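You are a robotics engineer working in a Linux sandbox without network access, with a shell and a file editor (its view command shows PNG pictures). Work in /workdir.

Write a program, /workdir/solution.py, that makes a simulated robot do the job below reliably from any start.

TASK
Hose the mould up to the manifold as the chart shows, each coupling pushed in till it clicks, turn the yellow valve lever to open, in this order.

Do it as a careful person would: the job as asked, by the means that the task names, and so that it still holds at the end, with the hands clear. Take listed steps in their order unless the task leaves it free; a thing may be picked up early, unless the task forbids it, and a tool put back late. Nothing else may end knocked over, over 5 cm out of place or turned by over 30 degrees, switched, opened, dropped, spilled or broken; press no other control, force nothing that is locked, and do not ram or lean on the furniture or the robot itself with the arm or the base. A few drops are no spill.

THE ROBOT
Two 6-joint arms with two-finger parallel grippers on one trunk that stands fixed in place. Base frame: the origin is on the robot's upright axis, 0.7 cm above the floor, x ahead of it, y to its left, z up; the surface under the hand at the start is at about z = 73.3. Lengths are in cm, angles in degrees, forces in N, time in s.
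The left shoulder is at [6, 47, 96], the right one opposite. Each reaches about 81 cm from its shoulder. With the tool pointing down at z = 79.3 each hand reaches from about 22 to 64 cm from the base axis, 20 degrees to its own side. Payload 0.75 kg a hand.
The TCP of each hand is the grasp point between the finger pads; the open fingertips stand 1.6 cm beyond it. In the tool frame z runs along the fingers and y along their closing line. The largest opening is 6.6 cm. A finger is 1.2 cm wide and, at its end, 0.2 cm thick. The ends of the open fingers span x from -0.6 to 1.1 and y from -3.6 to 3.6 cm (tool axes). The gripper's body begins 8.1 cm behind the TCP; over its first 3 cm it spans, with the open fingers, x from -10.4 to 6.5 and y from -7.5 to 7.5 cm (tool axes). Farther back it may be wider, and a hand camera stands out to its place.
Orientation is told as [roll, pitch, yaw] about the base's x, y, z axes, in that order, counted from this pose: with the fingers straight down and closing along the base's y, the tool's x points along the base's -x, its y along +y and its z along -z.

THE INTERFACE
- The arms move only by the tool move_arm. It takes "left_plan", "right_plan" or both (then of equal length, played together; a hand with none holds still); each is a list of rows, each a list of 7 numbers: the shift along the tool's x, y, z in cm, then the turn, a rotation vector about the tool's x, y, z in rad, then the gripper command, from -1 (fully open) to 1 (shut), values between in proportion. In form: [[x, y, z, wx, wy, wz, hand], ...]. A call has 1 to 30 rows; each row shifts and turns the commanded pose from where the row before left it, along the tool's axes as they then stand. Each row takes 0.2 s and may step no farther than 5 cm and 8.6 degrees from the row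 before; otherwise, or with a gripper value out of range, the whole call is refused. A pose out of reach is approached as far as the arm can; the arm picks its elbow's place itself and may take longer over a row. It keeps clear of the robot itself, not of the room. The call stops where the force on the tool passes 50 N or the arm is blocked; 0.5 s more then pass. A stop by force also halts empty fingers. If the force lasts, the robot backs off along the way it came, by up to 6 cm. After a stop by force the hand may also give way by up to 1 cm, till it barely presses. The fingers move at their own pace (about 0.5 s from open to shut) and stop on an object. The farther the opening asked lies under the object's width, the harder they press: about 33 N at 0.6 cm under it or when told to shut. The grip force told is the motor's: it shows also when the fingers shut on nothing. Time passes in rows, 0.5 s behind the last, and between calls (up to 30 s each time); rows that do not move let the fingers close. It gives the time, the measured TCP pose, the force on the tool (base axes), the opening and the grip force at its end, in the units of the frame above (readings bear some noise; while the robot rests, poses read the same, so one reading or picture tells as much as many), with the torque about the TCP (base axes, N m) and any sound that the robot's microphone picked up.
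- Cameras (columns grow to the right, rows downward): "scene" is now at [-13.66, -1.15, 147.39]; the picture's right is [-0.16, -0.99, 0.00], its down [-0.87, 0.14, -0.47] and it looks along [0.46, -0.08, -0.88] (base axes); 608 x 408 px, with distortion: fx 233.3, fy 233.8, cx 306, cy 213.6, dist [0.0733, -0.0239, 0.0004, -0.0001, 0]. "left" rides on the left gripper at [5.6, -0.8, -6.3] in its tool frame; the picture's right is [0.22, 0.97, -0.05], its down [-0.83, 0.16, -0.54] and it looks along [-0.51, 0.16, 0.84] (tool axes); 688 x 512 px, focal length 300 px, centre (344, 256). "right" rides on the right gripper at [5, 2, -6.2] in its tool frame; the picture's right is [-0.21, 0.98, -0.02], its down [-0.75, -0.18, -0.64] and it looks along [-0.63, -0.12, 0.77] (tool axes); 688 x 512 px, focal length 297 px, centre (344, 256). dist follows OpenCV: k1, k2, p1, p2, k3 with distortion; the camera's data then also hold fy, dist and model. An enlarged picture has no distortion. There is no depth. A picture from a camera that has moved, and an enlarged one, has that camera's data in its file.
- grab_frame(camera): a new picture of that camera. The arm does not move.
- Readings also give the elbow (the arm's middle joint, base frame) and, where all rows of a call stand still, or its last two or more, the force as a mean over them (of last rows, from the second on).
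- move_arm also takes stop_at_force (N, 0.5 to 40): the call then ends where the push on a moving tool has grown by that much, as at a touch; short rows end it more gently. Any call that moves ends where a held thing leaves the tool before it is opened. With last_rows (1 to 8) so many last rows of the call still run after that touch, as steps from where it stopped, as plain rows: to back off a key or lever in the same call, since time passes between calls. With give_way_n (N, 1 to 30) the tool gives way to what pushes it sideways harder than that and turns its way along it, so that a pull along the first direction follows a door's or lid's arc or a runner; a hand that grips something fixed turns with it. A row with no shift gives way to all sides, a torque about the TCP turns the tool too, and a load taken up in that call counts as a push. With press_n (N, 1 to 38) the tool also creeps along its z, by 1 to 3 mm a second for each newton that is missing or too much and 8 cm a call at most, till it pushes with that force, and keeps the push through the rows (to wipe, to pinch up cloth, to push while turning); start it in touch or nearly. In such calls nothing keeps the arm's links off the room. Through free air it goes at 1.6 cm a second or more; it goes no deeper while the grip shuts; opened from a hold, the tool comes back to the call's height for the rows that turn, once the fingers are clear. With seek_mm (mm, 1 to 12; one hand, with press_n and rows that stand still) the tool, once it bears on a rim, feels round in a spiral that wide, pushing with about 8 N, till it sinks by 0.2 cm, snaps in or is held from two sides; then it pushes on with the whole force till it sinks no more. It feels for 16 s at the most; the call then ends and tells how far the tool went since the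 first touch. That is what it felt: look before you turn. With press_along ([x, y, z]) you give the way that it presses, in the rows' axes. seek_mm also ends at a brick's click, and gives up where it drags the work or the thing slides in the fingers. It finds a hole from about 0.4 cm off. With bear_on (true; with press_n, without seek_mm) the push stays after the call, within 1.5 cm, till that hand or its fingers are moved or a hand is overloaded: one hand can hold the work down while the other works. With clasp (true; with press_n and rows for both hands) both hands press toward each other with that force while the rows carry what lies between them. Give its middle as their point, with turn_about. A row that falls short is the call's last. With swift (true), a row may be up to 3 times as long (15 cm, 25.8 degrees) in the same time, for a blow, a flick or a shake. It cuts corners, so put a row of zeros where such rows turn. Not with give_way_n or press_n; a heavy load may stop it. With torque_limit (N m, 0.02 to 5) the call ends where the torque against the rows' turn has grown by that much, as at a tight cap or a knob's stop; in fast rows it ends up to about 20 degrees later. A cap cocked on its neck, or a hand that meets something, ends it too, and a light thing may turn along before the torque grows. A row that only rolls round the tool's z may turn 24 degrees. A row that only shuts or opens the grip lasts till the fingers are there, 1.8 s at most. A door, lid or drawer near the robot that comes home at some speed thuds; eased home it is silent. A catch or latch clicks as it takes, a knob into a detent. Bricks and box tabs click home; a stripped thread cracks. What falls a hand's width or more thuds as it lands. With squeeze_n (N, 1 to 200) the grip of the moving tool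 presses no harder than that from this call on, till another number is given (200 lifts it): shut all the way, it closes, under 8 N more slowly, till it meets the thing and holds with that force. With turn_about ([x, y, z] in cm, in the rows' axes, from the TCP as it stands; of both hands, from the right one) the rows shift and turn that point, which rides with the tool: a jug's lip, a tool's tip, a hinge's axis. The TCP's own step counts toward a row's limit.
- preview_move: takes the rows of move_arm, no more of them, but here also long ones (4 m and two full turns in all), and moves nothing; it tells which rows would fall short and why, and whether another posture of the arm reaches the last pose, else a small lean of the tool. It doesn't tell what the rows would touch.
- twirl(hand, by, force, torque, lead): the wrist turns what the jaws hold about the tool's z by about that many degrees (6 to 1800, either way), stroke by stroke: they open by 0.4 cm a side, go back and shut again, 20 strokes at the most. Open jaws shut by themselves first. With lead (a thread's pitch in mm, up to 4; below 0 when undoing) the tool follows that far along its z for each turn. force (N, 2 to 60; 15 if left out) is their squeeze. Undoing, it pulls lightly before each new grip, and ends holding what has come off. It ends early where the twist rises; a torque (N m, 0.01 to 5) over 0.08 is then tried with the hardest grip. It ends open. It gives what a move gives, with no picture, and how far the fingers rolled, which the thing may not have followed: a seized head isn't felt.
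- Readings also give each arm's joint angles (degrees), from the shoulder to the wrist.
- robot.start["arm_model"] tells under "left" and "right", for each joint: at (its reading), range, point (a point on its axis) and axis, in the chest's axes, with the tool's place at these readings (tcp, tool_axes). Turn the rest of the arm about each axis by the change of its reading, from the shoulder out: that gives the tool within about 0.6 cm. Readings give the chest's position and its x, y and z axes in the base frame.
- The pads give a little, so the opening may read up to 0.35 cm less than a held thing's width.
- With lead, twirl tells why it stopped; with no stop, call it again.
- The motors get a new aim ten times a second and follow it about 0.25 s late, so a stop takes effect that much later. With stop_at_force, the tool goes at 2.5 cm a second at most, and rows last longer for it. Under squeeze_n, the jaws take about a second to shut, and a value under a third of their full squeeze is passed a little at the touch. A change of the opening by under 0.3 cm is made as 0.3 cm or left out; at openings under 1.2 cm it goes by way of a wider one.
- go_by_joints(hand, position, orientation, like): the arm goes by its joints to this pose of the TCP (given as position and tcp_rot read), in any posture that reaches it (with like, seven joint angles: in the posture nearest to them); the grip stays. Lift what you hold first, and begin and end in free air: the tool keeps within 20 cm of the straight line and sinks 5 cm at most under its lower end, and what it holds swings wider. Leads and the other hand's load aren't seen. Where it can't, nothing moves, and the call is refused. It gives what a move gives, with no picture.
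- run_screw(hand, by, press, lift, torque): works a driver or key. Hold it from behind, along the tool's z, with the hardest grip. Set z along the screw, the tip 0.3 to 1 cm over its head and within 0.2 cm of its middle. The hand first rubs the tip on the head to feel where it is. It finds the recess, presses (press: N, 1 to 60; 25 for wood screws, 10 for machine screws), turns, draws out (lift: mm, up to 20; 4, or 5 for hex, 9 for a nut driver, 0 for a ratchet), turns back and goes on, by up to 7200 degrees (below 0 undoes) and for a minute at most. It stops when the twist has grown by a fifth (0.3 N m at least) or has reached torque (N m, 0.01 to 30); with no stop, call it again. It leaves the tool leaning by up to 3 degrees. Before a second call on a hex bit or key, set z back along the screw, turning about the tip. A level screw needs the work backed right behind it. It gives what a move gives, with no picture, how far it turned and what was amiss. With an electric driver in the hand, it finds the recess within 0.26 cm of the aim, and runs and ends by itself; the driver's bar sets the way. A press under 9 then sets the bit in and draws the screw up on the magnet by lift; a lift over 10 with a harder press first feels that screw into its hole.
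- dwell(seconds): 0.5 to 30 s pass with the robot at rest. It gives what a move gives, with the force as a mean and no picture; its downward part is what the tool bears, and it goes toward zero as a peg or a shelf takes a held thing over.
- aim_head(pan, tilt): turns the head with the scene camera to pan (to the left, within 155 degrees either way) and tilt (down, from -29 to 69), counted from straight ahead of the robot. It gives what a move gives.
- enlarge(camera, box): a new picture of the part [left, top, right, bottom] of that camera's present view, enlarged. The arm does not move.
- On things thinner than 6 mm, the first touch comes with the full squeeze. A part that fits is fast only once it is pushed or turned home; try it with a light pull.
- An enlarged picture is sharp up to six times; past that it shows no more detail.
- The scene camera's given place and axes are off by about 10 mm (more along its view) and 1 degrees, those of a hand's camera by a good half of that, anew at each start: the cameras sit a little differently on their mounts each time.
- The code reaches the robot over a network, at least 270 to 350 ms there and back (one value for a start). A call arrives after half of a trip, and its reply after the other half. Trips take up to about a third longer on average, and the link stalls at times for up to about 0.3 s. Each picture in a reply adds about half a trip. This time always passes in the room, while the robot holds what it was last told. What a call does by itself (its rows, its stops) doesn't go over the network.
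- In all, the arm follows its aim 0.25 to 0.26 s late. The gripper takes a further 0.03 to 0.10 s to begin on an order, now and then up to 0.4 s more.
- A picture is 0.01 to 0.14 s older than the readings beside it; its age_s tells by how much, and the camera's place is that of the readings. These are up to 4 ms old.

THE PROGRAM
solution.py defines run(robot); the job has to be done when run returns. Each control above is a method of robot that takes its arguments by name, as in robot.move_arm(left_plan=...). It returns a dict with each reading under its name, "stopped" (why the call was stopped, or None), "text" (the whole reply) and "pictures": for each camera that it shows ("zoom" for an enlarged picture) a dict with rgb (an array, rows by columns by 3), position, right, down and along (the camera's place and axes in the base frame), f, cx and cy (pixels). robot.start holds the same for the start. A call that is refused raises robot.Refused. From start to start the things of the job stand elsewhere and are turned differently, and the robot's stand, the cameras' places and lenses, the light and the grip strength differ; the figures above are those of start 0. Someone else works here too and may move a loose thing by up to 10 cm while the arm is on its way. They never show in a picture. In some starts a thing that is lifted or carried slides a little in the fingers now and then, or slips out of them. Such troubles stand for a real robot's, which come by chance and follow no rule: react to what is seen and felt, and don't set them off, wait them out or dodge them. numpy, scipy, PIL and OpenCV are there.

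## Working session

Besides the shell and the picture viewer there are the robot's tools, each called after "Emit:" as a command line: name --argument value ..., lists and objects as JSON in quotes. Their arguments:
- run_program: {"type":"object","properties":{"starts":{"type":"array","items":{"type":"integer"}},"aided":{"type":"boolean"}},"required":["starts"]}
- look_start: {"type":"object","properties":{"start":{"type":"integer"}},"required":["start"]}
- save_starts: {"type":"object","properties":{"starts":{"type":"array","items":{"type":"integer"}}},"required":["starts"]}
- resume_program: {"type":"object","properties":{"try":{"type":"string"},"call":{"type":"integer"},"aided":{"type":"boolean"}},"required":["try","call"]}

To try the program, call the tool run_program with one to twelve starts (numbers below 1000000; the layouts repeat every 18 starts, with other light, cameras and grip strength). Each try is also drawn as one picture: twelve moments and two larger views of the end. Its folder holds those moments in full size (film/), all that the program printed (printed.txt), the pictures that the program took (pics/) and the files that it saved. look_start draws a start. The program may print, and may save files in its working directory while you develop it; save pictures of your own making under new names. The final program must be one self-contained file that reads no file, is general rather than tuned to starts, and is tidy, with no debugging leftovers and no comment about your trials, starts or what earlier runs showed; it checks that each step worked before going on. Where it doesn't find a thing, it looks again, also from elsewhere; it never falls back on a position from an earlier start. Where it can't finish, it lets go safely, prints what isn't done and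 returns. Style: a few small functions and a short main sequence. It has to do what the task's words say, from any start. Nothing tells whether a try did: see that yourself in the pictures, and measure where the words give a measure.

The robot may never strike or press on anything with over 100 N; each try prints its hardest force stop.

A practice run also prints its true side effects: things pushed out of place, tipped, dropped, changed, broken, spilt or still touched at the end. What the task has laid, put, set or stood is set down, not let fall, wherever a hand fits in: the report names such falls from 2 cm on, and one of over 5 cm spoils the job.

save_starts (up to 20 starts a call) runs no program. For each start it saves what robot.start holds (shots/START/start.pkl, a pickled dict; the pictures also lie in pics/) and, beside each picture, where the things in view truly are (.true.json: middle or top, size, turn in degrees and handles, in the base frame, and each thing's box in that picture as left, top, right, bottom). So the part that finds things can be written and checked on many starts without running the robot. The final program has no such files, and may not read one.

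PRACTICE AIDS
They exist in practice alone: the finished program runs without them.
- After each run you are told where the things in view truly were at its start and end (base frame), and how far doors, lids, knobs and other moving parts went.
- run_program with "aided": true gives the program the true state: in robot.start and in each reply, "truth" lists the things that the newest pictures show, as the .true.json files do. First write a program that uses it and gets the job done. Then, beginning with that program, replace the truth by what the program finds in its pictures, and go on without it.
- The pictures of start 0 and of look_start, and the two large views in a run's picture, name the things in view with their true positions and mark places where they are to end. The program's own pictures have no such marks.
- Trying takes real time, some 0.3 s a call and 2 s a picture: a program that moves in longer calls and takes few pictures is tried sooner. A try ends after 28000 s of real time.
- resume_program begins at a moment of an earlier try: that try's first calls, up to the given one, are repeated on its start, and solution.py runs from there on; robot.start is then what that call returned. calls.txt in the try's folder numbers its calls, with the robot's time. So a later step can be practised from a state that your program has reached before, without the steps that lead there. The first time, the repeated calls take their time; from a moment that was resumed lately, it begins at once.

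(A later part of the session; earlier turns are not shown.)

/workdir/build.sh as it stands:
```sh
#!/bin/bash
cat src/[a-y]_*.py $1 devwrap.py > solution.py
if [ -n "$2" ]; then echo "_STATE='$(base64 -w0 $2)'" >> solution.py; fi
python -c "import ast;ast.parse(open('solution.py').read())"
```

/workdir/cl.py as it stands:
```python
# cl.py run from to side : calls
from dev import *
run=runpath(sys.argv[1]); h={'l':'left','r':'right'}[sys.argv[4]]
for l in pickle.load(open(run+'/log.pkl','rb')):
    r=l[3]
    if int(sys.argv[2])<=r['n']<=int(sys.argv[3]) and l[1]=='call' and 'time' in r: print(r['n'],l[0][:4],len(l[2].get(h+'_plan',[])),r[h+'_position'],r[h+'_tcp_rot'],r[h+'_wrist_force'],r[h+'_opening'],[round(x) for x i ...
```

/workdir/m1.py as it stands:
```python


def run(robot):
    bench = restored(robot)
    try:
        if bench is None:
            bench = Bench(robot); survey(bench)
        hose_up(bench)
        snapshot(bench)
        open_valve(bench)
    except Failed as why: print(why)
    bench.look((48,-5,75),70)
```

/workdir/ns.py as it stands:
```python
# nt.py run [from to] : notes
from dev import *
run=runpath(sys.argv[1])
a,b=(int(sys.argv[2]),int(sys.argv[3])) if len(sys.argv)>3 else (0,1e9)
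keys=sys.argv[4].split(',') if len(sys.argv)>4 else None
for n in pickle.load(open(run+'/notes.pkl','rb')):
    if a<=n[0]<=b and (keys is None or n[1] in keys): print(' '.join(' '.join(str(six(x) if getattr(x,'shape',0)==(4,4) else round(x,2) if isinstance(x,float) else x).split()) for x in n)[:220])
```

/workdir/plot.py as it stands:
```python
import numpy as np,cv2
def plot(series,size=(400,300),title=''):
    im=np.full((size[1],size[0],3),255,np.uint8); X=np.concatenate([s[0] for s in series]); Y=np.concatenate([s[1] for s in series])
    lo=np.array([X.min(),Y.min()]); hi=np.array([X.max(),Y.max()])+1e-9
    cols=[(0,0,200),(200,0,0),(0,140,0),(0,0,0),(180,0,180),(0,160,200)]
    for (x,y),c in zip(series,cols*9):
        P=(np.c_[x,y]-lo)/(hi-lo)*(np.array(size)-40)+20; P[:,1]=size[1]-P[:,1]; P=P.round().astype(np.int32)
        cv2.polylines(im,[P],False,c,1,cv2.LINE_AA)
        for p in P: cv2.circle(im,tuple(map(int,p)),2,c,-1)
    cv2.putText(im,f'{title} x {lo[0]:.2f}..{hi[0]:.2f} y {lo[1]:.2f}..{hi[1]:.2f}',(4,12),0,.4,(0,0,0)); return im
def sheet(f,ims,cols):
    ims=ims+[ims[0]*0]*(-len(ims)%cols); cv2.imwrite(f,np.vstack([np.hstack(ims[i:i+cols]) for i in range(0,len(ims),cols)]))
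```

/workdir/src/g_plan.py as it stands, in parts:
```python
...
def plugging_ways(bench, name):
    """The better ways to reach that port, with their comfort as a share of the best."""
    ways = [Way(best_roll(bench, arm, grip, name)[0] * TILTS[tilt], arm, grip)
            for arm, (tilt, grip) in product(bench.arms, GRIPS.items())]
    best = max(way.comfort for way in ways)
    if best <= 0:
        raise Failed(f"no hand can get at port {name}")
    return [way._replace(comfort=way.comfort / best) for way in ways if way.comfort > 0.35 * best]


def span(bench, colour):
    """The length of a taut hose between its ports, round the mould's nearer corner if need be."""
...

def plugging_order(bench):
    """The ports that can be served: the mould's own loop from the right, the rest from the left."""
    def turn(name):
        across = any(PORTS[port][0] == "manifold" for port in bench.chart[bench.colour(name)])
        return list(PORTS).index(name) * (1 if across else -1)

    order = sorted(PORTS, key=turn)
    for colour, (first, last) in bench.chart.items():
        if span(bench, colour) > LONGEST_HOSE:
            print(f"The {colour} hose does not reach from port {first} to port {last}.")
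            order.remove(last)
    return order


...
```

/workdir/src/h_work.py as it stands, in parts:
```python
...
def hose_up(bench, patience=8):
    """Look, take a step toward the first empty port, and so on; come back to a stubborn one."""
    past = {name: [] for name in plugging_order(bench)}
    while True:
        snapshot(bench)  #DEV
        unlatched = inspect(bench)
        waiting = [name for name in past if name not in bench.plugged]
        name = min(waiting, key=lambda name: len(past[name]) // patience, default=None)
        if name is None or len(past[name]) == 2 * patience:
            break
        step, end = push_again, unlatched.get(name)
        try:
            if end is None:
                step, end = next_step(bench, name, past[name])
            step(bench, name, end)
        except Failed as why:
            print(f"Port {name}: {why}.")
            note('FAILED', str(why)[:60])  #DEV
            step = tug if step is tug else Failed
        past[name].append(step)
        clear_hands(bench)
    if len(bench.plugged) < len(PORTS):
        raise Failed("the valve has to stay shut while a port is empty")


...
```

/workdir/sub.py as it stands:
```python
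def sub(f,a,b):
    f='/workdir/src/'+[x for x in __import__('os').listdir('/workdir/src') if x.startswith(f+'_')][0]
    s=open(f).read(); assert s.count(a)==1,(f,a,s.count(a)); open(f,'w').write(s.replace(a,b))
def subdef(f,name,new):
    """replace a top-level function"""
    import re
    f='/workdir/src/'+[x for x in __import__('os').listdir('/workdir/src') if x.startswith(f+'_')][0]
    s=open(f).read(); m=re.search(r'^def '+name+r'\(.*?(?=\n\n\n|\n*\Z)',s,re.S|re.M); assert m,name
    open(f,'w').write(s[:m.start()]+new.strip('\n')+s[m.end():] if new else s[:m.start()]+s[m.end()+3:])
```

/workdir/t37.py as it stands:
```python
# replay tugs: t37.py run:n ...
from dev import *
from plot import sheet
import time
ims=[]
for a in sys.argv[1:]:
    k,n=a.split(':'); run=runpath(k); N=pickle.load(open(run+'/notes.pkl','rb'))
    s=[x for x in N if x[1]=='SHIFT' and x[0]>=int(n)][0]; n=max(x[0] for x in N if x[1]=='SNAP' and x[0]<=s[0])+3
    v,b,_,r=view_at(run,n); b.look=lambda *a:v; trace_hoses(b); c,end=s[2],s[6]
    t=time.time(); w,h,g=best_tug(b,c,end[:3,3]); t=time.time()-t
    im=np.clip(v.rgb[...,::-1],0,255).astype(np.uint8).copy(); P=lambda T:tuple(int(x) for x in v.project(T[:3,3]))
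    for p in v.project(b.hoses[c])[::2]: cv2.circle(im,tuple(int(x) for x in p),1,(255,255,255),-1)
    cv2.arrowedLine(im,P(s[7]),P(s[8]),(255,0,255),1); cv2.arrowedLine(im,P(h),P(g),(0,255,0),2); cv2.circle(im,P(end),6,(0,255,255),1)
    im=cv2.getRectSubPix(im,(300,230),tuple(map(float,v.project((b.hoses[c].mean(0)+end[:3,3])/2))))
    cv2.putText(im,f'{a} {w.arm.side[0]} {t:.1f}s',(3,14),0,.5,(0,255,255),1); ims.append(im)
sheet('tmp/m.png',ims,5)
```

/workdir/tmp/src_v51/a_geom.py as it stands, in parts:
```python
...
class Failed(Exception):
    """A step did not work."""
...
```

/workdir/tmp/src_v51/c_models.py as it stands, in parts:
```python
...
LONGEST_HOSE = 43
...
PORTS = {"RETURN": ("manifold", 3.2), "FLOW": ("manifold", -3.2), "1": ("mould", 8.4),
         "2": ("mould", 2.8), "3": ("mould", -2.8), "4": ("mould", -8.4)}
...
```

View /workdir/tmp/m.png

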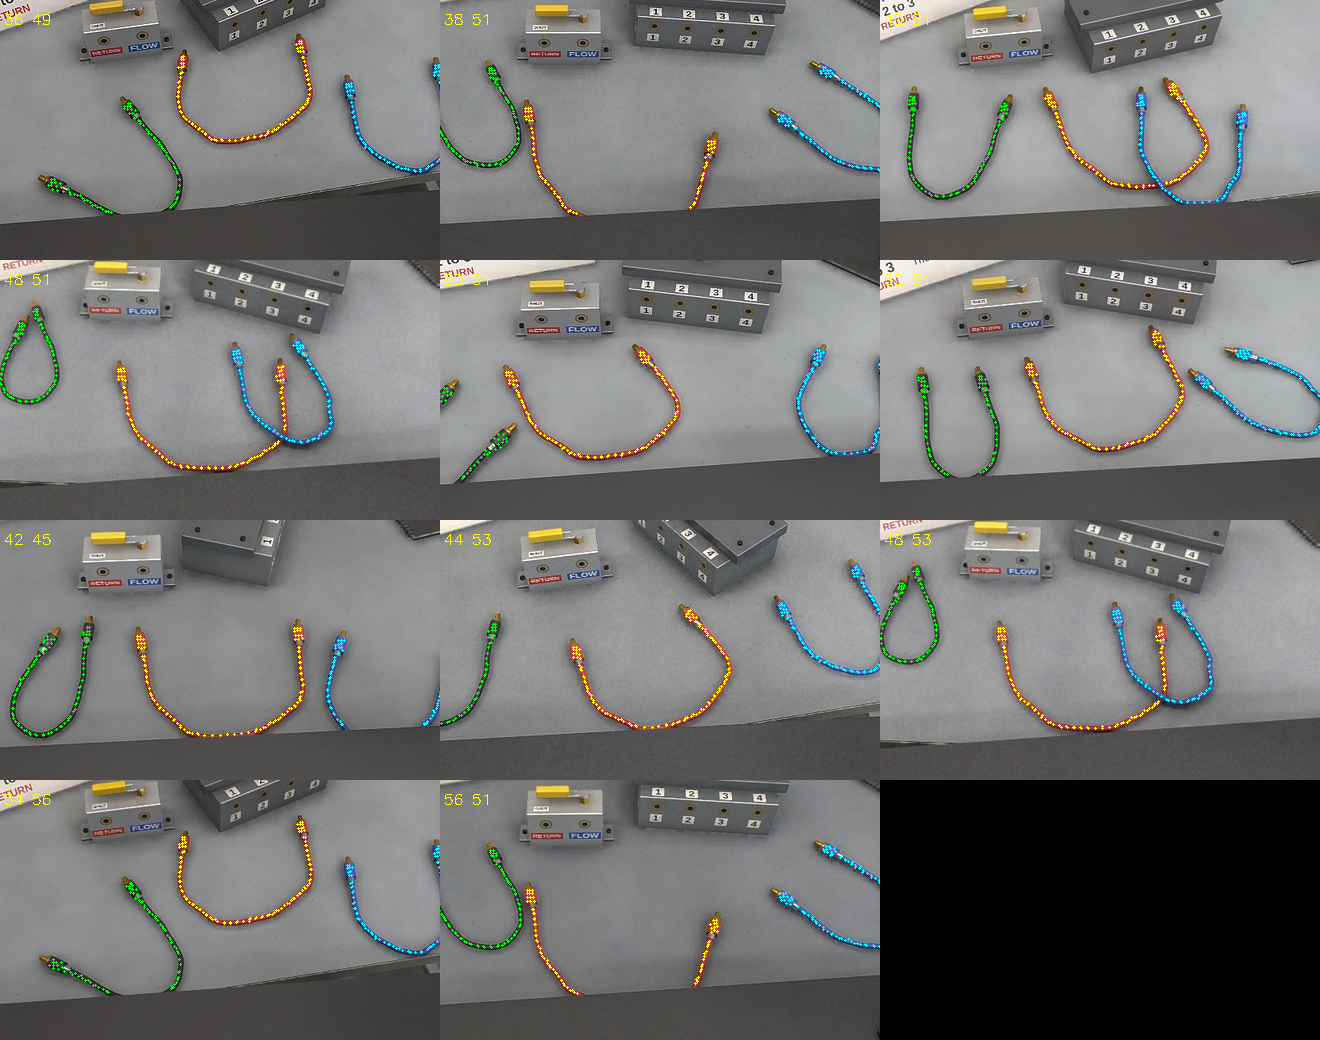

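```bash
cd /workdir && cat > tmp/ed.py <<'E'
from sub import *
subdef('g','plugging_order','''def servable(bench, name):
    """Whether a hand and the hose can get to that port; prints why not."""
    colour = bench.colour(name)
    try:
        plugging_ways(bench, name)
        if name == bench.chart[colour][1] and span(bench, colour) > LONGEST_HOSE:
            raise Failed(f"the {colour} hose is too short for the way the mould stands")
    except Failed as why:
        print(f"Port {name}: {why}.")
        return False
    return True


def plugging_order(bench):
    """The mould's own loop from the right, then the other ports from the left."""
    def turn(name):
        across = any(PORTS[port][0] == "manifold" for port in bench.chart[bench.colour(name)])
        return list(PORTS).index(name) * (1 if across else -1)

    return sorted(PORTS, key=turn)
''')
sub('h','for name in plugging_order(bench)}','for name in plugging_order(bench) if servable(bench, name)}')
sub('g','''raise Failed(f"no hand can get at port {name}")''','''raise Failed("no hand can get at it")''')
E
PYTHONPATH=. python tmp/ed.py; ./build.sh m1.py
```

```text
(no output)
```

Emit:
run_program --starts '[57,58,59,61,63,66,67,68,70,71,72,73]' --aided true

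```text
start 57: the program ran to its end; ended at 866 s after 466 calls; force stops 0; side effects: none; picture: runs/052_start57/film.png
truly, at the start (base frame, cm): black hose middle [28.5, 33.7, 73.7]; black coupling middle [36.6, 26.2, 74.1], turned -155.0 degrees; black coupling middle [31.7, 23.6, 74.1], turned -138.0 degrees; red hose middle [25.4, -1.5, 73.7]; red coupling middle [33.8, 7.4, 74.1], turned -101.0 degrees; red coupling middle [38.5, -4.8, 74.1], turned -51.0 degrees; blue hose middle [26.9, -23.5, 73.7]; blue coupling middle [35.9, -23.3, 74.1], turned -130.0 degrees; blue coupling middle [38.2, -28.5, 74.1], turned -89.0 degrees; yellow valve lever middle [51.6, 15.5, 83.2], turned to 0.0 degrees (shut 0.0, open 90.0); steel mould middle [57.0, -9.2, 78.5], turned -79.0 degrees
truly, at the end (base frame, cm): black hose middle [38.5, -13.3, 76.6]; black coupling middle [47.8, -8.2, 78.8], turned -80.0 degrees; black coupling middle [48.9, -13.8, 78.7], turned -78.0 degrees; red hose middle [42.1, -1.0, 78.9]; red coupling middle [47.5, 17.8, 78.8], turned -94.0 degrees; red coupling middle [50.0, -19.2, 78.8], turned -80.0 degrees; blue hose middle [36.5, 4.3, 76.7]; blue coupling middle [46.8, 11.5, 78.8], turned -96.0 degrees; blue coupling middle [46.7, -2.7, 78.7], turned -78.0 degrees; yellow valve lever middle [55.6, 10.5, 83.2], turned to 90.0 degrees (shut 0.0, open 90.0)
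truly, parts that move: yellow valve lever turns from 0 (shut) to 90 (open) degrees: 0 at the start, 0 to 90 on the way, 90 at the end

start 58: the program ran to its end; ended at 642 s after 344 calls; force stops 0; side effects: none; picture: runs/052_start58/film.png
truly, at the start (base frame, cm): black hose middle [31.4, 11.1, 74.6]; black coupling middle [42.6, 17.0, 74.9], turned -87.0 degrees; black coupling middle [40.2, 2.0, 74.9], turned -110.0 degrees; red hose middle [30.7, -18.4, 74.5]; red coupling middle [41.3, -5.3, 74.9], turned -74.0 degrees; red coupling middle [42.2, -25.7, 74.9], turned -67.0 degrees; blue hose middle [27.8, -25.4, 74.8]; blue coupling middle [40.3, -20.1, 74.9], turned -98.0 degrees; blue coupling middle [36.0, -35.5, 74.9], turned -107.0 degrees; yellow valve lever middle [52.6, 3.2, 84.0], turned to 0.0 degrees (shut 0.0, open 90.0); steel mould middle [56.8, -22.1, 79.3], turned -77.0 degrees
truly, at the end (base frame, cm): black hose middle [38.3, -26.5, 77.9]; black coupling middle [47.6, -21.4, 79.6], turned -77.0 degrees; black coupling middle [48.8, -26.9, 79.6], turned -76.0 degrees; red hose middle [42.2, -14.5, 80.1]; red coupling middle [48.1, 4.7, 79.6], turned -83.0 degrees; red coupling middle [50.2, -32.2, 79.7], turned -78.0 degrees; blue hose middle [37.5, -11.0, 79.5]; blue coupling middle [46.3, -15.9, 79.6], turned 104.0 degrees; blue coupling middle [48.7, -1.6, 79.6], turned -84.0 degrees; yellow valve lever middle [57.4, -0.9, 84.0], turned to 90.0 degrees (shut 0.0, open 90.0); red tape gun middle [35.1, 76.1, 76.9], turned 9.0 degrees
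truly, parts that move: yellow valve lever turns from 0 (shut) to 90 (open) degrees: 0 at the start, 0 to 90 on the way, 90 at the end

start 59: the program ran to its end; ended at 712 s after 397 calls; force stops 0; side effects: none; picture: runs/052_start59/film.png
truly, at the start (base frame, cm): black hose middle [31.5, 29.1, 74.6]; black coupling middle [43.7, 31.3, 74.9], turned -110.0 degrees; black coupling middle [37.5, 18.0, 74.9], turned -123.0 degrees; red hose middle [26.5, -11.0, 74.5]; red coupling middle [34.5, 4.2, 74.9], turned -65.0 degrees; red coupling middle [40.1, -20.0, 74.9], turned -81.0 degrees; blue hose middle [33.3, -27.0, 75.0]; blue coupling middle [43.8, -26.3, 75.0], turned -125.0 degrees; blue coupling middle [43.0, -34.5, 74.9], turned -99.0 degrees; yellow valve lever middle [46.5, 6.8, 84.0], turned to 0.0 degrees (shut 0.0, open 90.0); steel mould middle [62.3, -11.4, 79.3], turned -55.0 degrees
truly, at the end (base frame, cm): black hose middle [46.8, -22.4, 77.6]; black coupling middle [53.5, -14.2, 79.6], turned -56.0 degrees; black coupling middle [56.7, -18.8, 79.6], turned -55.0 degrees; red hose middle [45.2, -9.6, 80.0]; red coupling middle [42.1, 8.6, 79.7], turned -88.0 degrees; red coupling middle [59.8, -23.3, 79.6], turned -57.0 degrees; blue hose middle [37.2, -8.0, 77.4]; blue coupling middle [50.3, -9.6, 79.6], turned 125.0 degrees; blue coupling middle [42.1, 2.2, 79.6], turned -88.0 degrees; yellow valve lever middle [51.0, 2.4, 84.0], turned to 90.0 degrees (shut 0.0, open 90.0); red tape gun middle [33.8, 80.7, 76.9], turned 5.0 degrees
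truly, parts that move: yellow valve lever turns from 0 (shut) to 90 (open) degrees: 0 at the start, 0 to 90 on the way, 90 at the end

start 61: the program ran to its end; ended at 603 s after 328 calls; force stops 0; side effects: none; picture: runs/052_start61/film.png
truly, at the start (base frame, cm): black hose middle [46.7, 13.4, 74.1]; black coupling middle [57.3, 16.5, 74.4], turned -103.0 degrees; black coupling middle [56.6, 7.2, 74.4], turned -97.0 degrees; red hose middle [27.1, -22.9, 74.0]; red coupling middle [32.0, -7.8, 74.4], turned -62.0 degrees; red coupling middle [42.3, -27.3, 74.4], turned -62.0 degrees; blue hose middle [25.0, -36.4, 74.2]; blue coupling middle [27.0, -23.3, 74.5], turned -43.0 degrees; blue coupling middle [39.2, -36.0, 74.4], turned -61.0 degrees; yellow valve lever middle [51.7, 0.0, 83.5], turned to 0.0 degrees (shut 0.0, open 90.0); steel mould middle [64.6, -20.8, 78.8], turned -52.0 degrees
truly, at the end (base frame, cm): black hose middle [49.5, -32.6, 77.9]; black coupling middle [59.4, -28.5, 79.1], turned 129.0 degrees; black coupling middle [56.0, -24.0, 79.1], turned 128.0 degrees; red hose middle [50.2, -17.5, 79.8]; red coupling middle [47.3, 1.7, 79.2], turned -86.0 degrees; red coupling middle [62.9, -32.8, 79.1], turned -53.0 degrees; blue hose middle [40.6, -15.3, 77.4]; blue coupling middle [47.5, -4.6, 79.1], turned -88.0 degrees; blue coupling middle [52.5, -19.6, 79.1], turned -53.0 degrees; yellow valve lever middle [56.3, -4.3, 83.5], turned to 90.0 degrees (shut 0.0, open 90.0); red tape gun middle [37.7, 73.6, 76.4], turned 6.0 degrees
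truly, parts that move: yellow valve lever turns from 0 (shut) to 90 (open) degrees: 0 at the start, 0 to 90 on the way, 90 at the end

start 63: the program ran to its end; ended at 614 s after 339 calls; force stops 0; side effects: none; picture: runs/052_start63/film.png
truly, at the start (base frame, cm): black hose middle [37.6, 15.9, 75.5]; black coupling middle [47.1, 19.7, 75.5], turned -96.0 degrees; black coupling middle [48.9, 12.1, 75.5], turned -88.0 degrees; red hose middle [27.1, 3.4, 75.1]; red coupling middle [43.3, 8.9, 75.5], turned -107.0 degrees; red coupling middle [30.9, -12.4, 75.5], turned -123.0 degrees; blue hose middle [34.0, -24.1, 75.1]; blue coupling middle [48.2, -21.5, 75.5], turned -113.0 degrees; blue coupling middle [35.9, -39.1, 75.5], turned -146.0 degrees; yellow valve lever middle [55.1, 0.8, 84.5], turned to 0.0 degrees (shut 0.0, open 90.0)
truly, at the end (base frame, cm): black hose middle [45.7, -26.5, 78.0]; black coupling middle [55.2, -21.9, 80.1], turned -81.0 degrees; black coupling middle [56.3, -27.5, 80.1], turned -79.0 degrees; red hose middle [47.1, -15.4, 80.3]; red coupling middle [50.9, 3.1, 80.2], turned -94.0 degrees; red coupling middle [57.3, -32.9, 80.2], turned -82.0 degrees; blue hose middle [42.2, -11.2, 78.0]; blue coupling middle [54.4, -16.4, 80.2], turned 100.0 degrees; blue coupling middle [50.3, -3.2, 80.2], turned -96.0 degrees; yellow valve lever middle [59.0, -4.1, 84.5], turned to 90.0 degrees (shut 0.0, open 90.0)
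truly, parts that move: yellow valve lever turns from 0 (shut) to 90 (open) degrees: 0 at the start, 0 to 90 on the way, 90 at the end

start 66: the program ran to its end; ended at 645 s after 342 calls; force stops 0; side effects: none; picture: runs/052_start66/film.png
truly, at the start (base frame, cm): black hose middle [42.0, 17.7, 75.4]; black coupling middle [50.7, 20.6, 75.8], turned -102.0 degrees; black coupling middle [53.4, 17.6, 75.8], turned -71.0 degrees; red hose middle [27.3, -9.8, 75.4]; red coupling middle [39.2, 2.9, 75.8], turned -81.0 degrees; red coupling middle [37.5, -22.5, 75.8], turned -96.0 degrees; blue hose middle [31.5, -22.8, 75.7]; blue coupling middle [41.5, -15.9, 75.8], turned -88.0 degrees; blue coupling middle [42.8, -26.4, 75.8], turned -73.0 degrees; yellow valve lever middle [54.0, 3.2, 84.8], turned to 0.0 degrees (shut 0.0, open 90.0); steel mould middle [56.9, -23.5, 80.2], turned -115.0 degrees
truly, at the end (base frame, cm): black hose middle [40.6, -13.6, 79.3]; black coupling middle [50.0, -17.2, 80.4], turned -117.0 degrees; black coupling middle [47.7, -22.3, 80.4], turned -117.0 degrees; red hose middle [38.9, -9.1, 78.6]; red coupling middle [50.0, 5.6, 80.5], turned -96.0 degrees; red coupling middle [45.4, -27.5, 80.5], turned -114.0 degrees; blue hose middle [41.1, -9.2, 79.8]; blue coupling middle [49.2, -0.8, 80.4], turned -95.0 degrees; blue coupling middle [52.4, -12.3, 80.5], turned -113.0 degrees; yellow valve lever middle [57.9, -1.7, 84.8], turned to 90.0 degrees (shut 0.0, open 90.0)
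truly, parts that move: yellow valve lever turns from 0 (shut) to 90 (open) degrees: 0 at the start, 0 to 90 on the way, 90 at the end

start 67: the program ran to its end; ended at 733 s after 397 calls; force stops 0; side effects: none; picture: runs/052_start67/film.png
truly, at the start (base frame, cm): black hose middle [30.4, 10.5, 74.3]; black coupling middle [40.0, 17.3, 74.7], turned -77.0 degrees; black coupling middle [41.3, 7.5, 74.7], turned -80.0 degrees; red hose middle [25.6, -14.2, 74.3]; red coupling middle [37.5, -6.9, 74.7], turned -113.0 degrees; red coupling middle [35.9, -26.7, 74.7], turned -98.0 degrees; blue hose middle [25.1, -39.4, 74.3]; blue coupling middle [38.6, -36.4, 74.7], turned -101.0 degrees; blue coupling middle [32.5, -45.9, 74.7], turned -85.0 degrees; yellow valve lever middle [50.2, -0.1, 83.7], turned to 0.0 degrees (shut 0.0, open 90.0); steel mould middle [51.8, -23.7, 79.1], turned -63.0 degrees
truly, at the end (base frame, cm): black hose middle [34.7, -32.4, 77.8]; black coupling middle [42.7, -25.2, 79.3], turned -64.0 degrees; black coupling middle [45.1, -30.3, 79.3], turned -62.0 degrees; red hose middle [40.6, -17.7, 80.1]; red coupling middle [45.9, 1.9, 79.4], turned -89.0 degrees; red coupling middle [47.7, -35.1, 79.4], turned -65.0 degrees; blue hose middle [33.0, -12.7, 78.8]; blue coupling middle [40.0, -20.2, 79.3], turned 117.0 degrees; blue coupling middle [45.8, -4.5, 79.4], turned -89.0 degrees; yellow valve lever middle [54.6, -4.6, 83.7], turned to 90.0 degrees (shut 0.0, open 90.0); red tape gun middle [39.5, 74.1, 76.7], turned 4.0 degrees
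truly, parts that move: yellow valve lever turns from 0 (shut) to 90 (open) degrees: 0 at the start, 0 to 90 on the way, 90 at the end

start 68: the program ran to its end; ended at 930 s after 491 calls; force stops 1, the hardest at 50 N; side effects: none; picture: runs/052_start68/film.png
truly, at the start (base frame, cm): black hose middle [24.2, 26.4, 74.4]; black coupling middle [37.5, 25.0, 74.7], turned -113.0 degrees; black coupling middle [27.9, 16.6, 74.7], turned -121.0 degrees; red hose middle [29.8, 0.3, 74.3]; red coupling middle [38.8, 15.6, 74.7], turned -60.0 degrees; red coupling middle [41.4, -6.0, 74.7], turned -57.0 degrees; blue hose middle [28.0, -35.1, 74.4]; blue coupling middle [38.4, -34.7, 74.7], turned -132.0 degrees; blue coupling middle [36.7, -44.7, 74.7], turned -108.0 degrees; yellow valve lever middle [49.3, 8.0, 83.8], turned to 0.0 degrees (shut 0.0, open 90.0); steel mould middle [55.0, -17.0, 79.1], turned -103.0 degrees
truly, at the end (base frame, cm): black hose middle [36.4, -12.9, 77.3]; black coupling middle [47.0, -12.3, 79.4], turned -104.0 degrees; black coupling middle [45.7, -17.8, 79.4], turned -103.0 degrees; red hose middle [35.8, -5.7, 78.1]; red coupling middle [45.1, 10.1, 79.4], turned -92.0 degrees; red coupling middle [44.5, -23.2, 79.4], turned -103.0 degrees; blue hose middle [36.1, -2.9, 78.7]; blue coupling middle [44.8, 3.7, 79.4], turned -92.0 degrees; blue coupling middle [48.2, -6.9, 79.4], turned -102.0 degrees; yellow valve lever middle [53.7, 3.4, 83.8], turned to 90.0 degrees (shut 0.0, open 90.0)
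truly, parts that move: yellow valve lever turns from 0 (shut) to 90 (open) degrees: 0 at the start, 0 to 90 on the way, 90 at the end
Port 4: the right arm was stopped.

start 70: the program ran to its end; ended at 675 s after 359 calls; force stops 1, the hardest at 50 N; side effects: none; picture: runs/052_start70/film.png
truly, at the start (base frame, cm): black hose middle [27.6, 9.9, 75.0]; black coupling middle [38.1, 16.3, 75.3], turned -77.0 degrees; black coupling middle [37.3, 7.2, 75.3], turned -71.0 degrees; red hose middle [31.1, -14.2, 74.9]; red coupling middle [39.3, -0.7, 75.3], turned -75.0 degrees; red coupling middle [44.9, -21.9, 75.3], turned -75.0 degrees; blue hose middle [31.3, -39.4, 75.0]; blue coupling middle [36.0, -27.6, 75.3], turned -53.0 degrees; blue coupling middle [40.7, -35.4, 75.3], turned -21.0 degrees; yellow valve lever middle [49.9, 4.7, 84.4], turned to 0.0 degrees (shut 0.0, open 90.0)
truly, at the end (base frame, cm): black hose middle [39.7, -15.2, 79.2]; black coupling middle [50.5, -15.0, 80.0], turned -106.0 degrees; black coupling middle [49.0, -20.5, 80.0], turned -104.0 degrees; red hose middle [37.0, -9.3, 78.5]; red coupling middle [45.5, 6.2, 80.0], turned -84.0 degrees; red coupling middle [47.6, -25.8, 80.0], turned -106.0 degrees; blue hose middle [38.9, -6.2, 77.5]; blue coupling middle [46.0, -0.2, 80.0], turned -85.0 degrees; blue coupling middle [52.0, -9.7, 80.0], turned -104.0 degrees; yellow valve lever middle [54.8, 0.6, 84.4], turned to 90.0 degrees (shut 0.0, open 90.0); red tape gun middle [31.5, 77.3, 77.3], turned 10.0 degrees
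truly, parts that move: yellow valve lever turns from 0 (shut) to 90 (open) degrees: 0 at the start, 0 to 90 on the way, 90 at the end

start 71: the program ran to its end; ended at 723 s after 393 calls; force stops 0; side effects: none; picture: runs/052_start71/film.png
truly, at the start (base frame, cm): black hose middle [24.7, 21.0, 75.0]; black coupling middle [35.9, 21.2, 75.3], turned -112.0 degrees; black coupling middle [33.6, 17.4, 75.3], turned -81.0 degrees; red hose middle [34.0, -13.9, 74.9]; red coupling middle [39.5, 2.5, 75.3], turned -56.0 degrees; red coupling middle [47.8, -19.2, 75.3], turned -56.0 degrees; blue hose middle [33.1, -40.1, 75.0]; blue coupling middle [41.1, -32.3, 75.3], turned -77.0 degrees; blue coupling middle [44.4, -38.5, 75.3], turned -50.0 degrees; yellow valve lever middle [50.5, 8.9, 84.4], turned to 0.0 degrees (shut 0.0, open 90.0)
truly, at the end (base frame, cm): black hose middle [44.8, -4.1, 77.4]; black coupling middle [54.7, -6.5, 80.0], turned -119.0 degrees; black coupling middle [52.1, -11.5, 80.0], turned -117.0 degrees; red hose middle [37.8, -1.2, 77.7]; red coupling middle [46.4, 11.2, 80.0], turned -96.0 degrees; red coupling middle [49.5, -16.5, 80.0], turned -117.0 degrees; blue hose middle [42.0, 0.7, 78.0]; blue coupling middle [45.7, 4.9, 80.0], turned -95.0 degrees; blue coupling middle [57.2, -1.6, 80.0], turned -115.0 degrees; yellow valve lever middle [54.5, 4.0, 84.4], turned to 90.0 degrees (shut 0.0, open 90.0)
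truly, parts that move: yellow valve lever turns from 0 (shut) to 90 (open) degrees: 0 at the start, 0 to 90 on the way, 90 at the end

start 72: the program ran to its end; ended at 796 s after 424 calls; force stops 0; side effects: none; picture: runs/052_start72/film.png
truly, at the start (base frame, cm): black hose middle [26.9, 6.3, 73.8]; black coupling middle [27.6, 19.1, 74.2], turned -31.0 degrees; black coupling middle [40.2, 7.9, 74.2], turned -59.0 degrees; red hose middle [38.7, -10.9, 73.8]; red coupling middle [49.0, -1.0, 74.2], turned -100.0 degrees; red coupling middle [51.1, -21.8, 74.2], turned -90.0 degrees; blue hose middle [31.9, -35.3, 73.8]; blue coupling middle [41.1, -28.0, 74.2], turned -96.0 degrees; blue coupling middle [43.8, -43.7, 74.2], turned -101.0 degrees; yellow valve lever middle [54.1, 10.2, 83.3], turned to 0.0 degrees (shut 0.0, open 90.0)
truly, at the end (base frame, cm): black hose middle [45.7, -22.6, 77.1]; black coupling middle [53.8, -15.8, 78.9], turned -66.0 degrees; black coupling middle [56.1, -20.9, 78.9], turned -66.0 degrees; red hose middle [48.7, -8.6, 79.3]; red coupling middle [49.6, 11.6, 78.9], turned -82.0 degrees; red coupling middle [58.4, -26.0, 78.9], turned -67.0 degrees; blue hose middle [40.8, -4.7, 77.4]; blue coupling middle [51.5, -10.7, 78.8], turned 114.0 degrees; blue coupling middle [50.1, 5.3, 78.8], turned 96.0 degrees; yellow valve lever middle [59.0, 6.1, 83.3], turned to 90.0 degrees (shut 0.0, open 90.0)
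truly, parts that move: yellow valve lever turns from 0 (shut) to 90 (open) degrees: 0 at the start, 0 to 90 on the way, 90 at the end

start 73: the program ran to its end; ended at 693 s after 377 calls; force stops 0; side effects: none; picture: runs/052_start73/film.png
truly, at the start (base frame, cm): black hose middle [37.2, 20.6, 73.8]; black coupling middle [48.3, 25.5, 74.1], turned -87.0 degrees; black coupling middle [46.8, 16.0, 74.1], turned -84.0 degrees; red hose middle [32.4, -0.3, 73.7]; red coupling middle [44.7, 10.3, 74.1], turned -101.0 degrees; red coupling middle [39.9, -17.9, 74.1], turned -126.0 degrees; blue hose middle [35.6, -17.0, 74.0]; blue coupling middle [43.1, -23.6, 74.1], turned 179.0 degrees; blue coupling middle [33.7, -30.8, 74.1], turned -165.0 degrees; yellow valve lever middle [55.3, 10.6, 83.2], turned to 0.0 degrees (shut 0.0, open 90.0); steel mould middle [60.8, -14.6, 78.5], turned -90.0 degrees
truly, at the end (base frame, cm): black hose middle [41.8, -14.8, 76.8]; black coupling middle [51.9, -11.8, 78.8], turned -90.0 degrees; black coupling middle [52.0, -17.5, 78.8], turned -89.0 degrees; red hose middle [43.5, -5.5, 78.3]; red coupling middle [51.0, 12.3, 78.8], turned -87.0 degrees; red coupling middle [52.1, -23.0, 78.8], turned -90.0 degrees; blue hose middle [41.0, -0.5, 76.7]; blue coupling middle [51.1, 6.0, 78.8], turned -88.0 degrees; blue coupling middle [51.9, -6.3, 78.8], turned -89.0 degrees; yellow valve lever middle [60.0, 6.3, 83.2], turned to 90.0 degrees (shut 0.0, open 90.0)
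truly, parts that move: yellow valve lever turns from 0 (shut) to 90 (open) degrees: 0 at the start, 0 to 90 on the way, 90 at the end
```

```bash
cd /workdir && python su.py 52
```

```text
052_start57 @47 shift black l t4 | @67 3 r1.0 t16 F32 | @108 shift black l t22 | @128 2 r1.0 t16 F24 | @162 RET l1.0 t16 runs8/3 F20 | @208 shift blue r t22 | @228 FLO l1.0 t16 F24 | @262 TUG blue l t16 op0.62 | @279 1 r1.0 t16 F16 | @311 TUG red r t28 op0.62 | @325 TUG red l t28 op0.59 | @340 shift red l t4 | @362 4 r1.0 t16 F24 | @398 lever [88, 0]
052_start58 @47 3 r0.2 t22 F28 | @84 2 r1.0 t16 F28 | @119 RET r0.5 t16 F24 | @153 FLO r1.0 t16 runs7/3 F24 | @197 1 r1.0 t16 F24 | @231 TUG red r t28 op0.62 | @245 TUG red r t28 op0.65 | @259 4 r1.0 t10 F28 | @296 lever [87, 0]
052_start59 @45 shift black l t22 | @67 3 r1.0 t16 F28 | @104 TUG black r t22 op0.61 | @118 2 r1.0 t16 F24 | @152 RET l1.0 t16 F24 | @186 FLO r0.8 t16 F28 | @221 TUG blue r t4 op0.0 | @235 TUG blue r t10 op0.64 | @249 1 r1.0 t16 F24 | @283 TUG red r t22 op0.61 | @297 4 r1.0 t22 F32 | @335 lever [89, -1]
052_start61 @39 shift black l t28 | @61 3 r1.0 t16 F24 | @95 2 r1.0 t16 F24 | @129 RET r0.7 t16 runs6/2 F20 | @170 FLO r1.0 t16 F24 | @206 1 r1.0 t16 F24 | @240 4 r1.0 t16 F20 | @281 lever [89, 0]
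052_start63 @39 shift black l t28 | @61 3 r1.0 t16 F24 | @97 2 r1.0 t16 F24 | @131 RET l1.0 t16 runs6/2 F24 | @173 FLO r1.0 t16 F24 | @207 1 r1.0 t16 F24 | @241 4 r1.0 t16 F28 | @278 lever [87, 1]
052_start66 @47 shift black l t28 | @67 3 r1.0 t16 F20 | @100 shift black l t28 | @120 2 r1.0 t16 F20 | @153 RET l1.0 t16 F28 | @188 FLO r1.0 t16 F32 | @224 1 r1.0 t16 F24 | @258 4 r1.0 t16 F24 | @294 lever [88, 1]
052_start67 @41 shift black l t28 | @63 3 r1.0 t16 F20 | @99 2 r1.0 t16 F24 | @133 RET r0.8 t16 F24 | @167 FLO r0.4 t4 F24 | @207 TUG blue r t10 op0.49 | @221 1 r1.0 t16 op1.73 F28 | @257 TUG red r t22 op0.65 | @271 TUG red r t28 op0.65 | @285 TUG red r t28 op0.92 | @299 4 r1.0 t16 F24 | @335 lever [89, 0]
052_start68 @47 shift black l t4 | @67 3 r1.0 t16 F24 | @101 shift black l t22 | @122 2 r1.0 t16 F24 | @156 RET l1.0 t16 F24 | @190 FLO r0.7 t16 h20 F28 | @227 1 r1.0 t16 h6 F24 | @261 TUG red l t22 op0.5 | @275 TUG red l t28 op0.62 | @289 TUG red l t22 op0.55 | @303 4 r1.0 t16 STOP FAIL he right arm was stopped | @325 TUG red r t28 op0.65 | @339 TUG red r t28 op0.62 | @353 TUG red l t28 op0.65 | @377 shift red l t-2 | @397 4 r0.6 t4 h28 F24 | @433 lever [87, 0]
052_start70 @47 3 r0.3 t22 F24 | @81 2 r0.2 t22 F20 | @114 RET r0.4 t16 F24 | @148 FLO r0.8 t10 F20 | @181 1 r1.0 t16 F24 | @216 TUG red r t22 op0.65 STOP | @233 TUG red r t22 op0.68 | @250 TUG red r t28 op0.65 | @276 4 r1.0 t16 F24 | @312 lever [89, 0]
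052_start71 @47 shift black l t28 | @67 3 r1.0 t16 F28 | @102 shift black l t28 | @125 TUG black r t22 op0.63 | @139 2 r0.4 t22 F40 | @180 TUG red l t-2 op0.61 | @194 RET l1.0 t16 F24 | @228 FLO r0.5 t16 F28 | @265 1 r1.0 t16 F28 | @301 4 r1.0 t16 F28 | @338 lever [89, -1]
052_start72 @47 shift black r t28 | @69 3 r1.0 t16 F28 | @104 2 r1.0 t16 F20 | @137 shift red r t28 | @157 RET l1.0 t16 F24 | @191 shift blue r t10 | @214 FLO l0.7 t10 F20 | @250 TUG blue r t-2 op0.58 | @264 1 r1.0 t16 F24 | @298 TUG red r t22 op0.66 | @312 TUG red r t22 op0.58 | @326 4 r1.0 t16 F20 | @364 lever [89, -1]
052_start73 @47 shift black l t28 | @69 3 r1.0 t16 F16 | @101 shift black l t28 | @123 2 r1.0 t16 F20 | @158 RET l1.0 t16 F20 | @191 shift blue r t22 | @212 FLO l0.2 t4 F16 | @244 1 r1.0 t16 F20 | @277 TUG red r t22 op0.64 | @294 4 r1.0 t16 F20 | @329 lever [90, 0]
```

```bash
cd /workdir && rm -f tmp/m.png; python ns.py 52.70 216 233 SHIFT,STOP; python cl.py 52.70 220 232 r; python ns.py 52.68 303 325 STOP,route,down;  python t37.py 52.68:261 52.68:275 52.68:289 52.68:325 52.68:339 52.68:353 52.70:216 52.70:233 52.70:250 52.57:311 52.57:325 52.67:257 52.67:271 52.67:285 52.59:221
```

```text
220 SHIFT red TUG right [-0.4 0. -0.85 0. 22. 0. ] [ 44.68 -21.42 75.15 0.01 4.52 -11.68] [ 39.98 -20.23 75.65 0. 0. -14.61] [ 34.34 -18.18 75.65 0. 0. -14.61]
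229 STOP ['stopped in row 7 (right hand): the force on the tool passed its limit at 50 N (the readings are from after the stop); the commanded pose is now the measured one']
221 move 19 [37.0, -19.17, 84.75] [-2.6, -24.3, -8.8] [1.8, 2.7, 4.4] 3.95 [52, 18, 0, 112, -33, 44, 85] 
222 move 10 [38.35, -19.73, 79.84] [-3.2, -23.6, -7.8] [-4.3, -5.0, 3.9] 3.95 [50, 26, 0, 112, -37, 38, 88] 
223 move 8 [40.05, -19.86, 76.47] [-2.7, -23.7, -8.0] [-6.5, -6.1, 5.2] 3.95 [48, 32, 0, 110, -41, 33, 90] 
224 move 1 [40.14, -19.71, 76.44] [-2.0, -23.7, -8.2] [-3.0, -2.3, 3.1] 0.65 [48, 32, 0, 110, -41, 33, 90] 
225 move 4 [40.1, -19.94, 76.98] [-3.0, -23.5, -7.6] [2.0, 2.7, -9.3] 0.65 [48, 31, 0, 110, -40, 34, 88] 
226 move 12 [35.72, -18.28, 77.45] [-2.2, -24.1, -9.2] [11.9, 8.0, -5.2] 0.65 [55, 28, 0, 114, -41, 36, 98] 
227 move 1 [35.54, -18.22, 77.4] [-2.0, -24.1, -9.7] [9.9, 7.4, -4.5] 4.03 [55, 28, 0, 114, -41, 36, 99] 
228 move 6 [35.59, -18.36, 80.76] [-1.3, -24.8, -11.1] [9.3, 6.6, -7.4] 4.03 [55, 23, 0, 115, -38, 39, 96] 
229 move 8 [38.1, -21.44, 87.35] [-5.5, -25.8, -14.5] [10.3, 2.2, -5.1] 4.14 [51, 16, 0, 110, -33, 52, 87] stopped in row 7 (right hand): the force on the tool passed 
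230 move 1 [37.99, -21.29, 87.35] [-5.5, -25.8, -14.2] [8.7, 2.0, -6.0] 5.13 [51, 16, 0, 110, -33, 52, 87] 
231 move 15 [34.55, -16.45, 82.96] [1.9, -26.1, -9.7] [5.9, 8.1, -5.9] 5.05 [58, 20, 0, 115, -38, 39, 96] 
232 move 7 [34.49, -16.93, 96.25] [0.5, -26.9, -10.4] [1.1, -0.4, -5.8] 5.05 [58, 6, 0, 105, -29, 61, 81] 
315 down [37.65 -4.9 74.85 0.09 2.35 -8.53] [-0.2 0.02 -0.02 0. 0. 0. ] [-5.9, -9.4, 3.1]
316 route [37.65 -4.88 88.56] [ 44.88 -22.37 88.56] [ 40.11 -21.86 88.56] 36.0
317 STOP ['stopped in row 19 (right hand): the force on the tool passed its limit at 50 N (the readings are from after the stop); the commanded pose is now the measured one']
318 route [ 39.72 -15.82 83.36] [38.89 -4.39 83.36] [38.06 -4.97 83.36] 18.0
```

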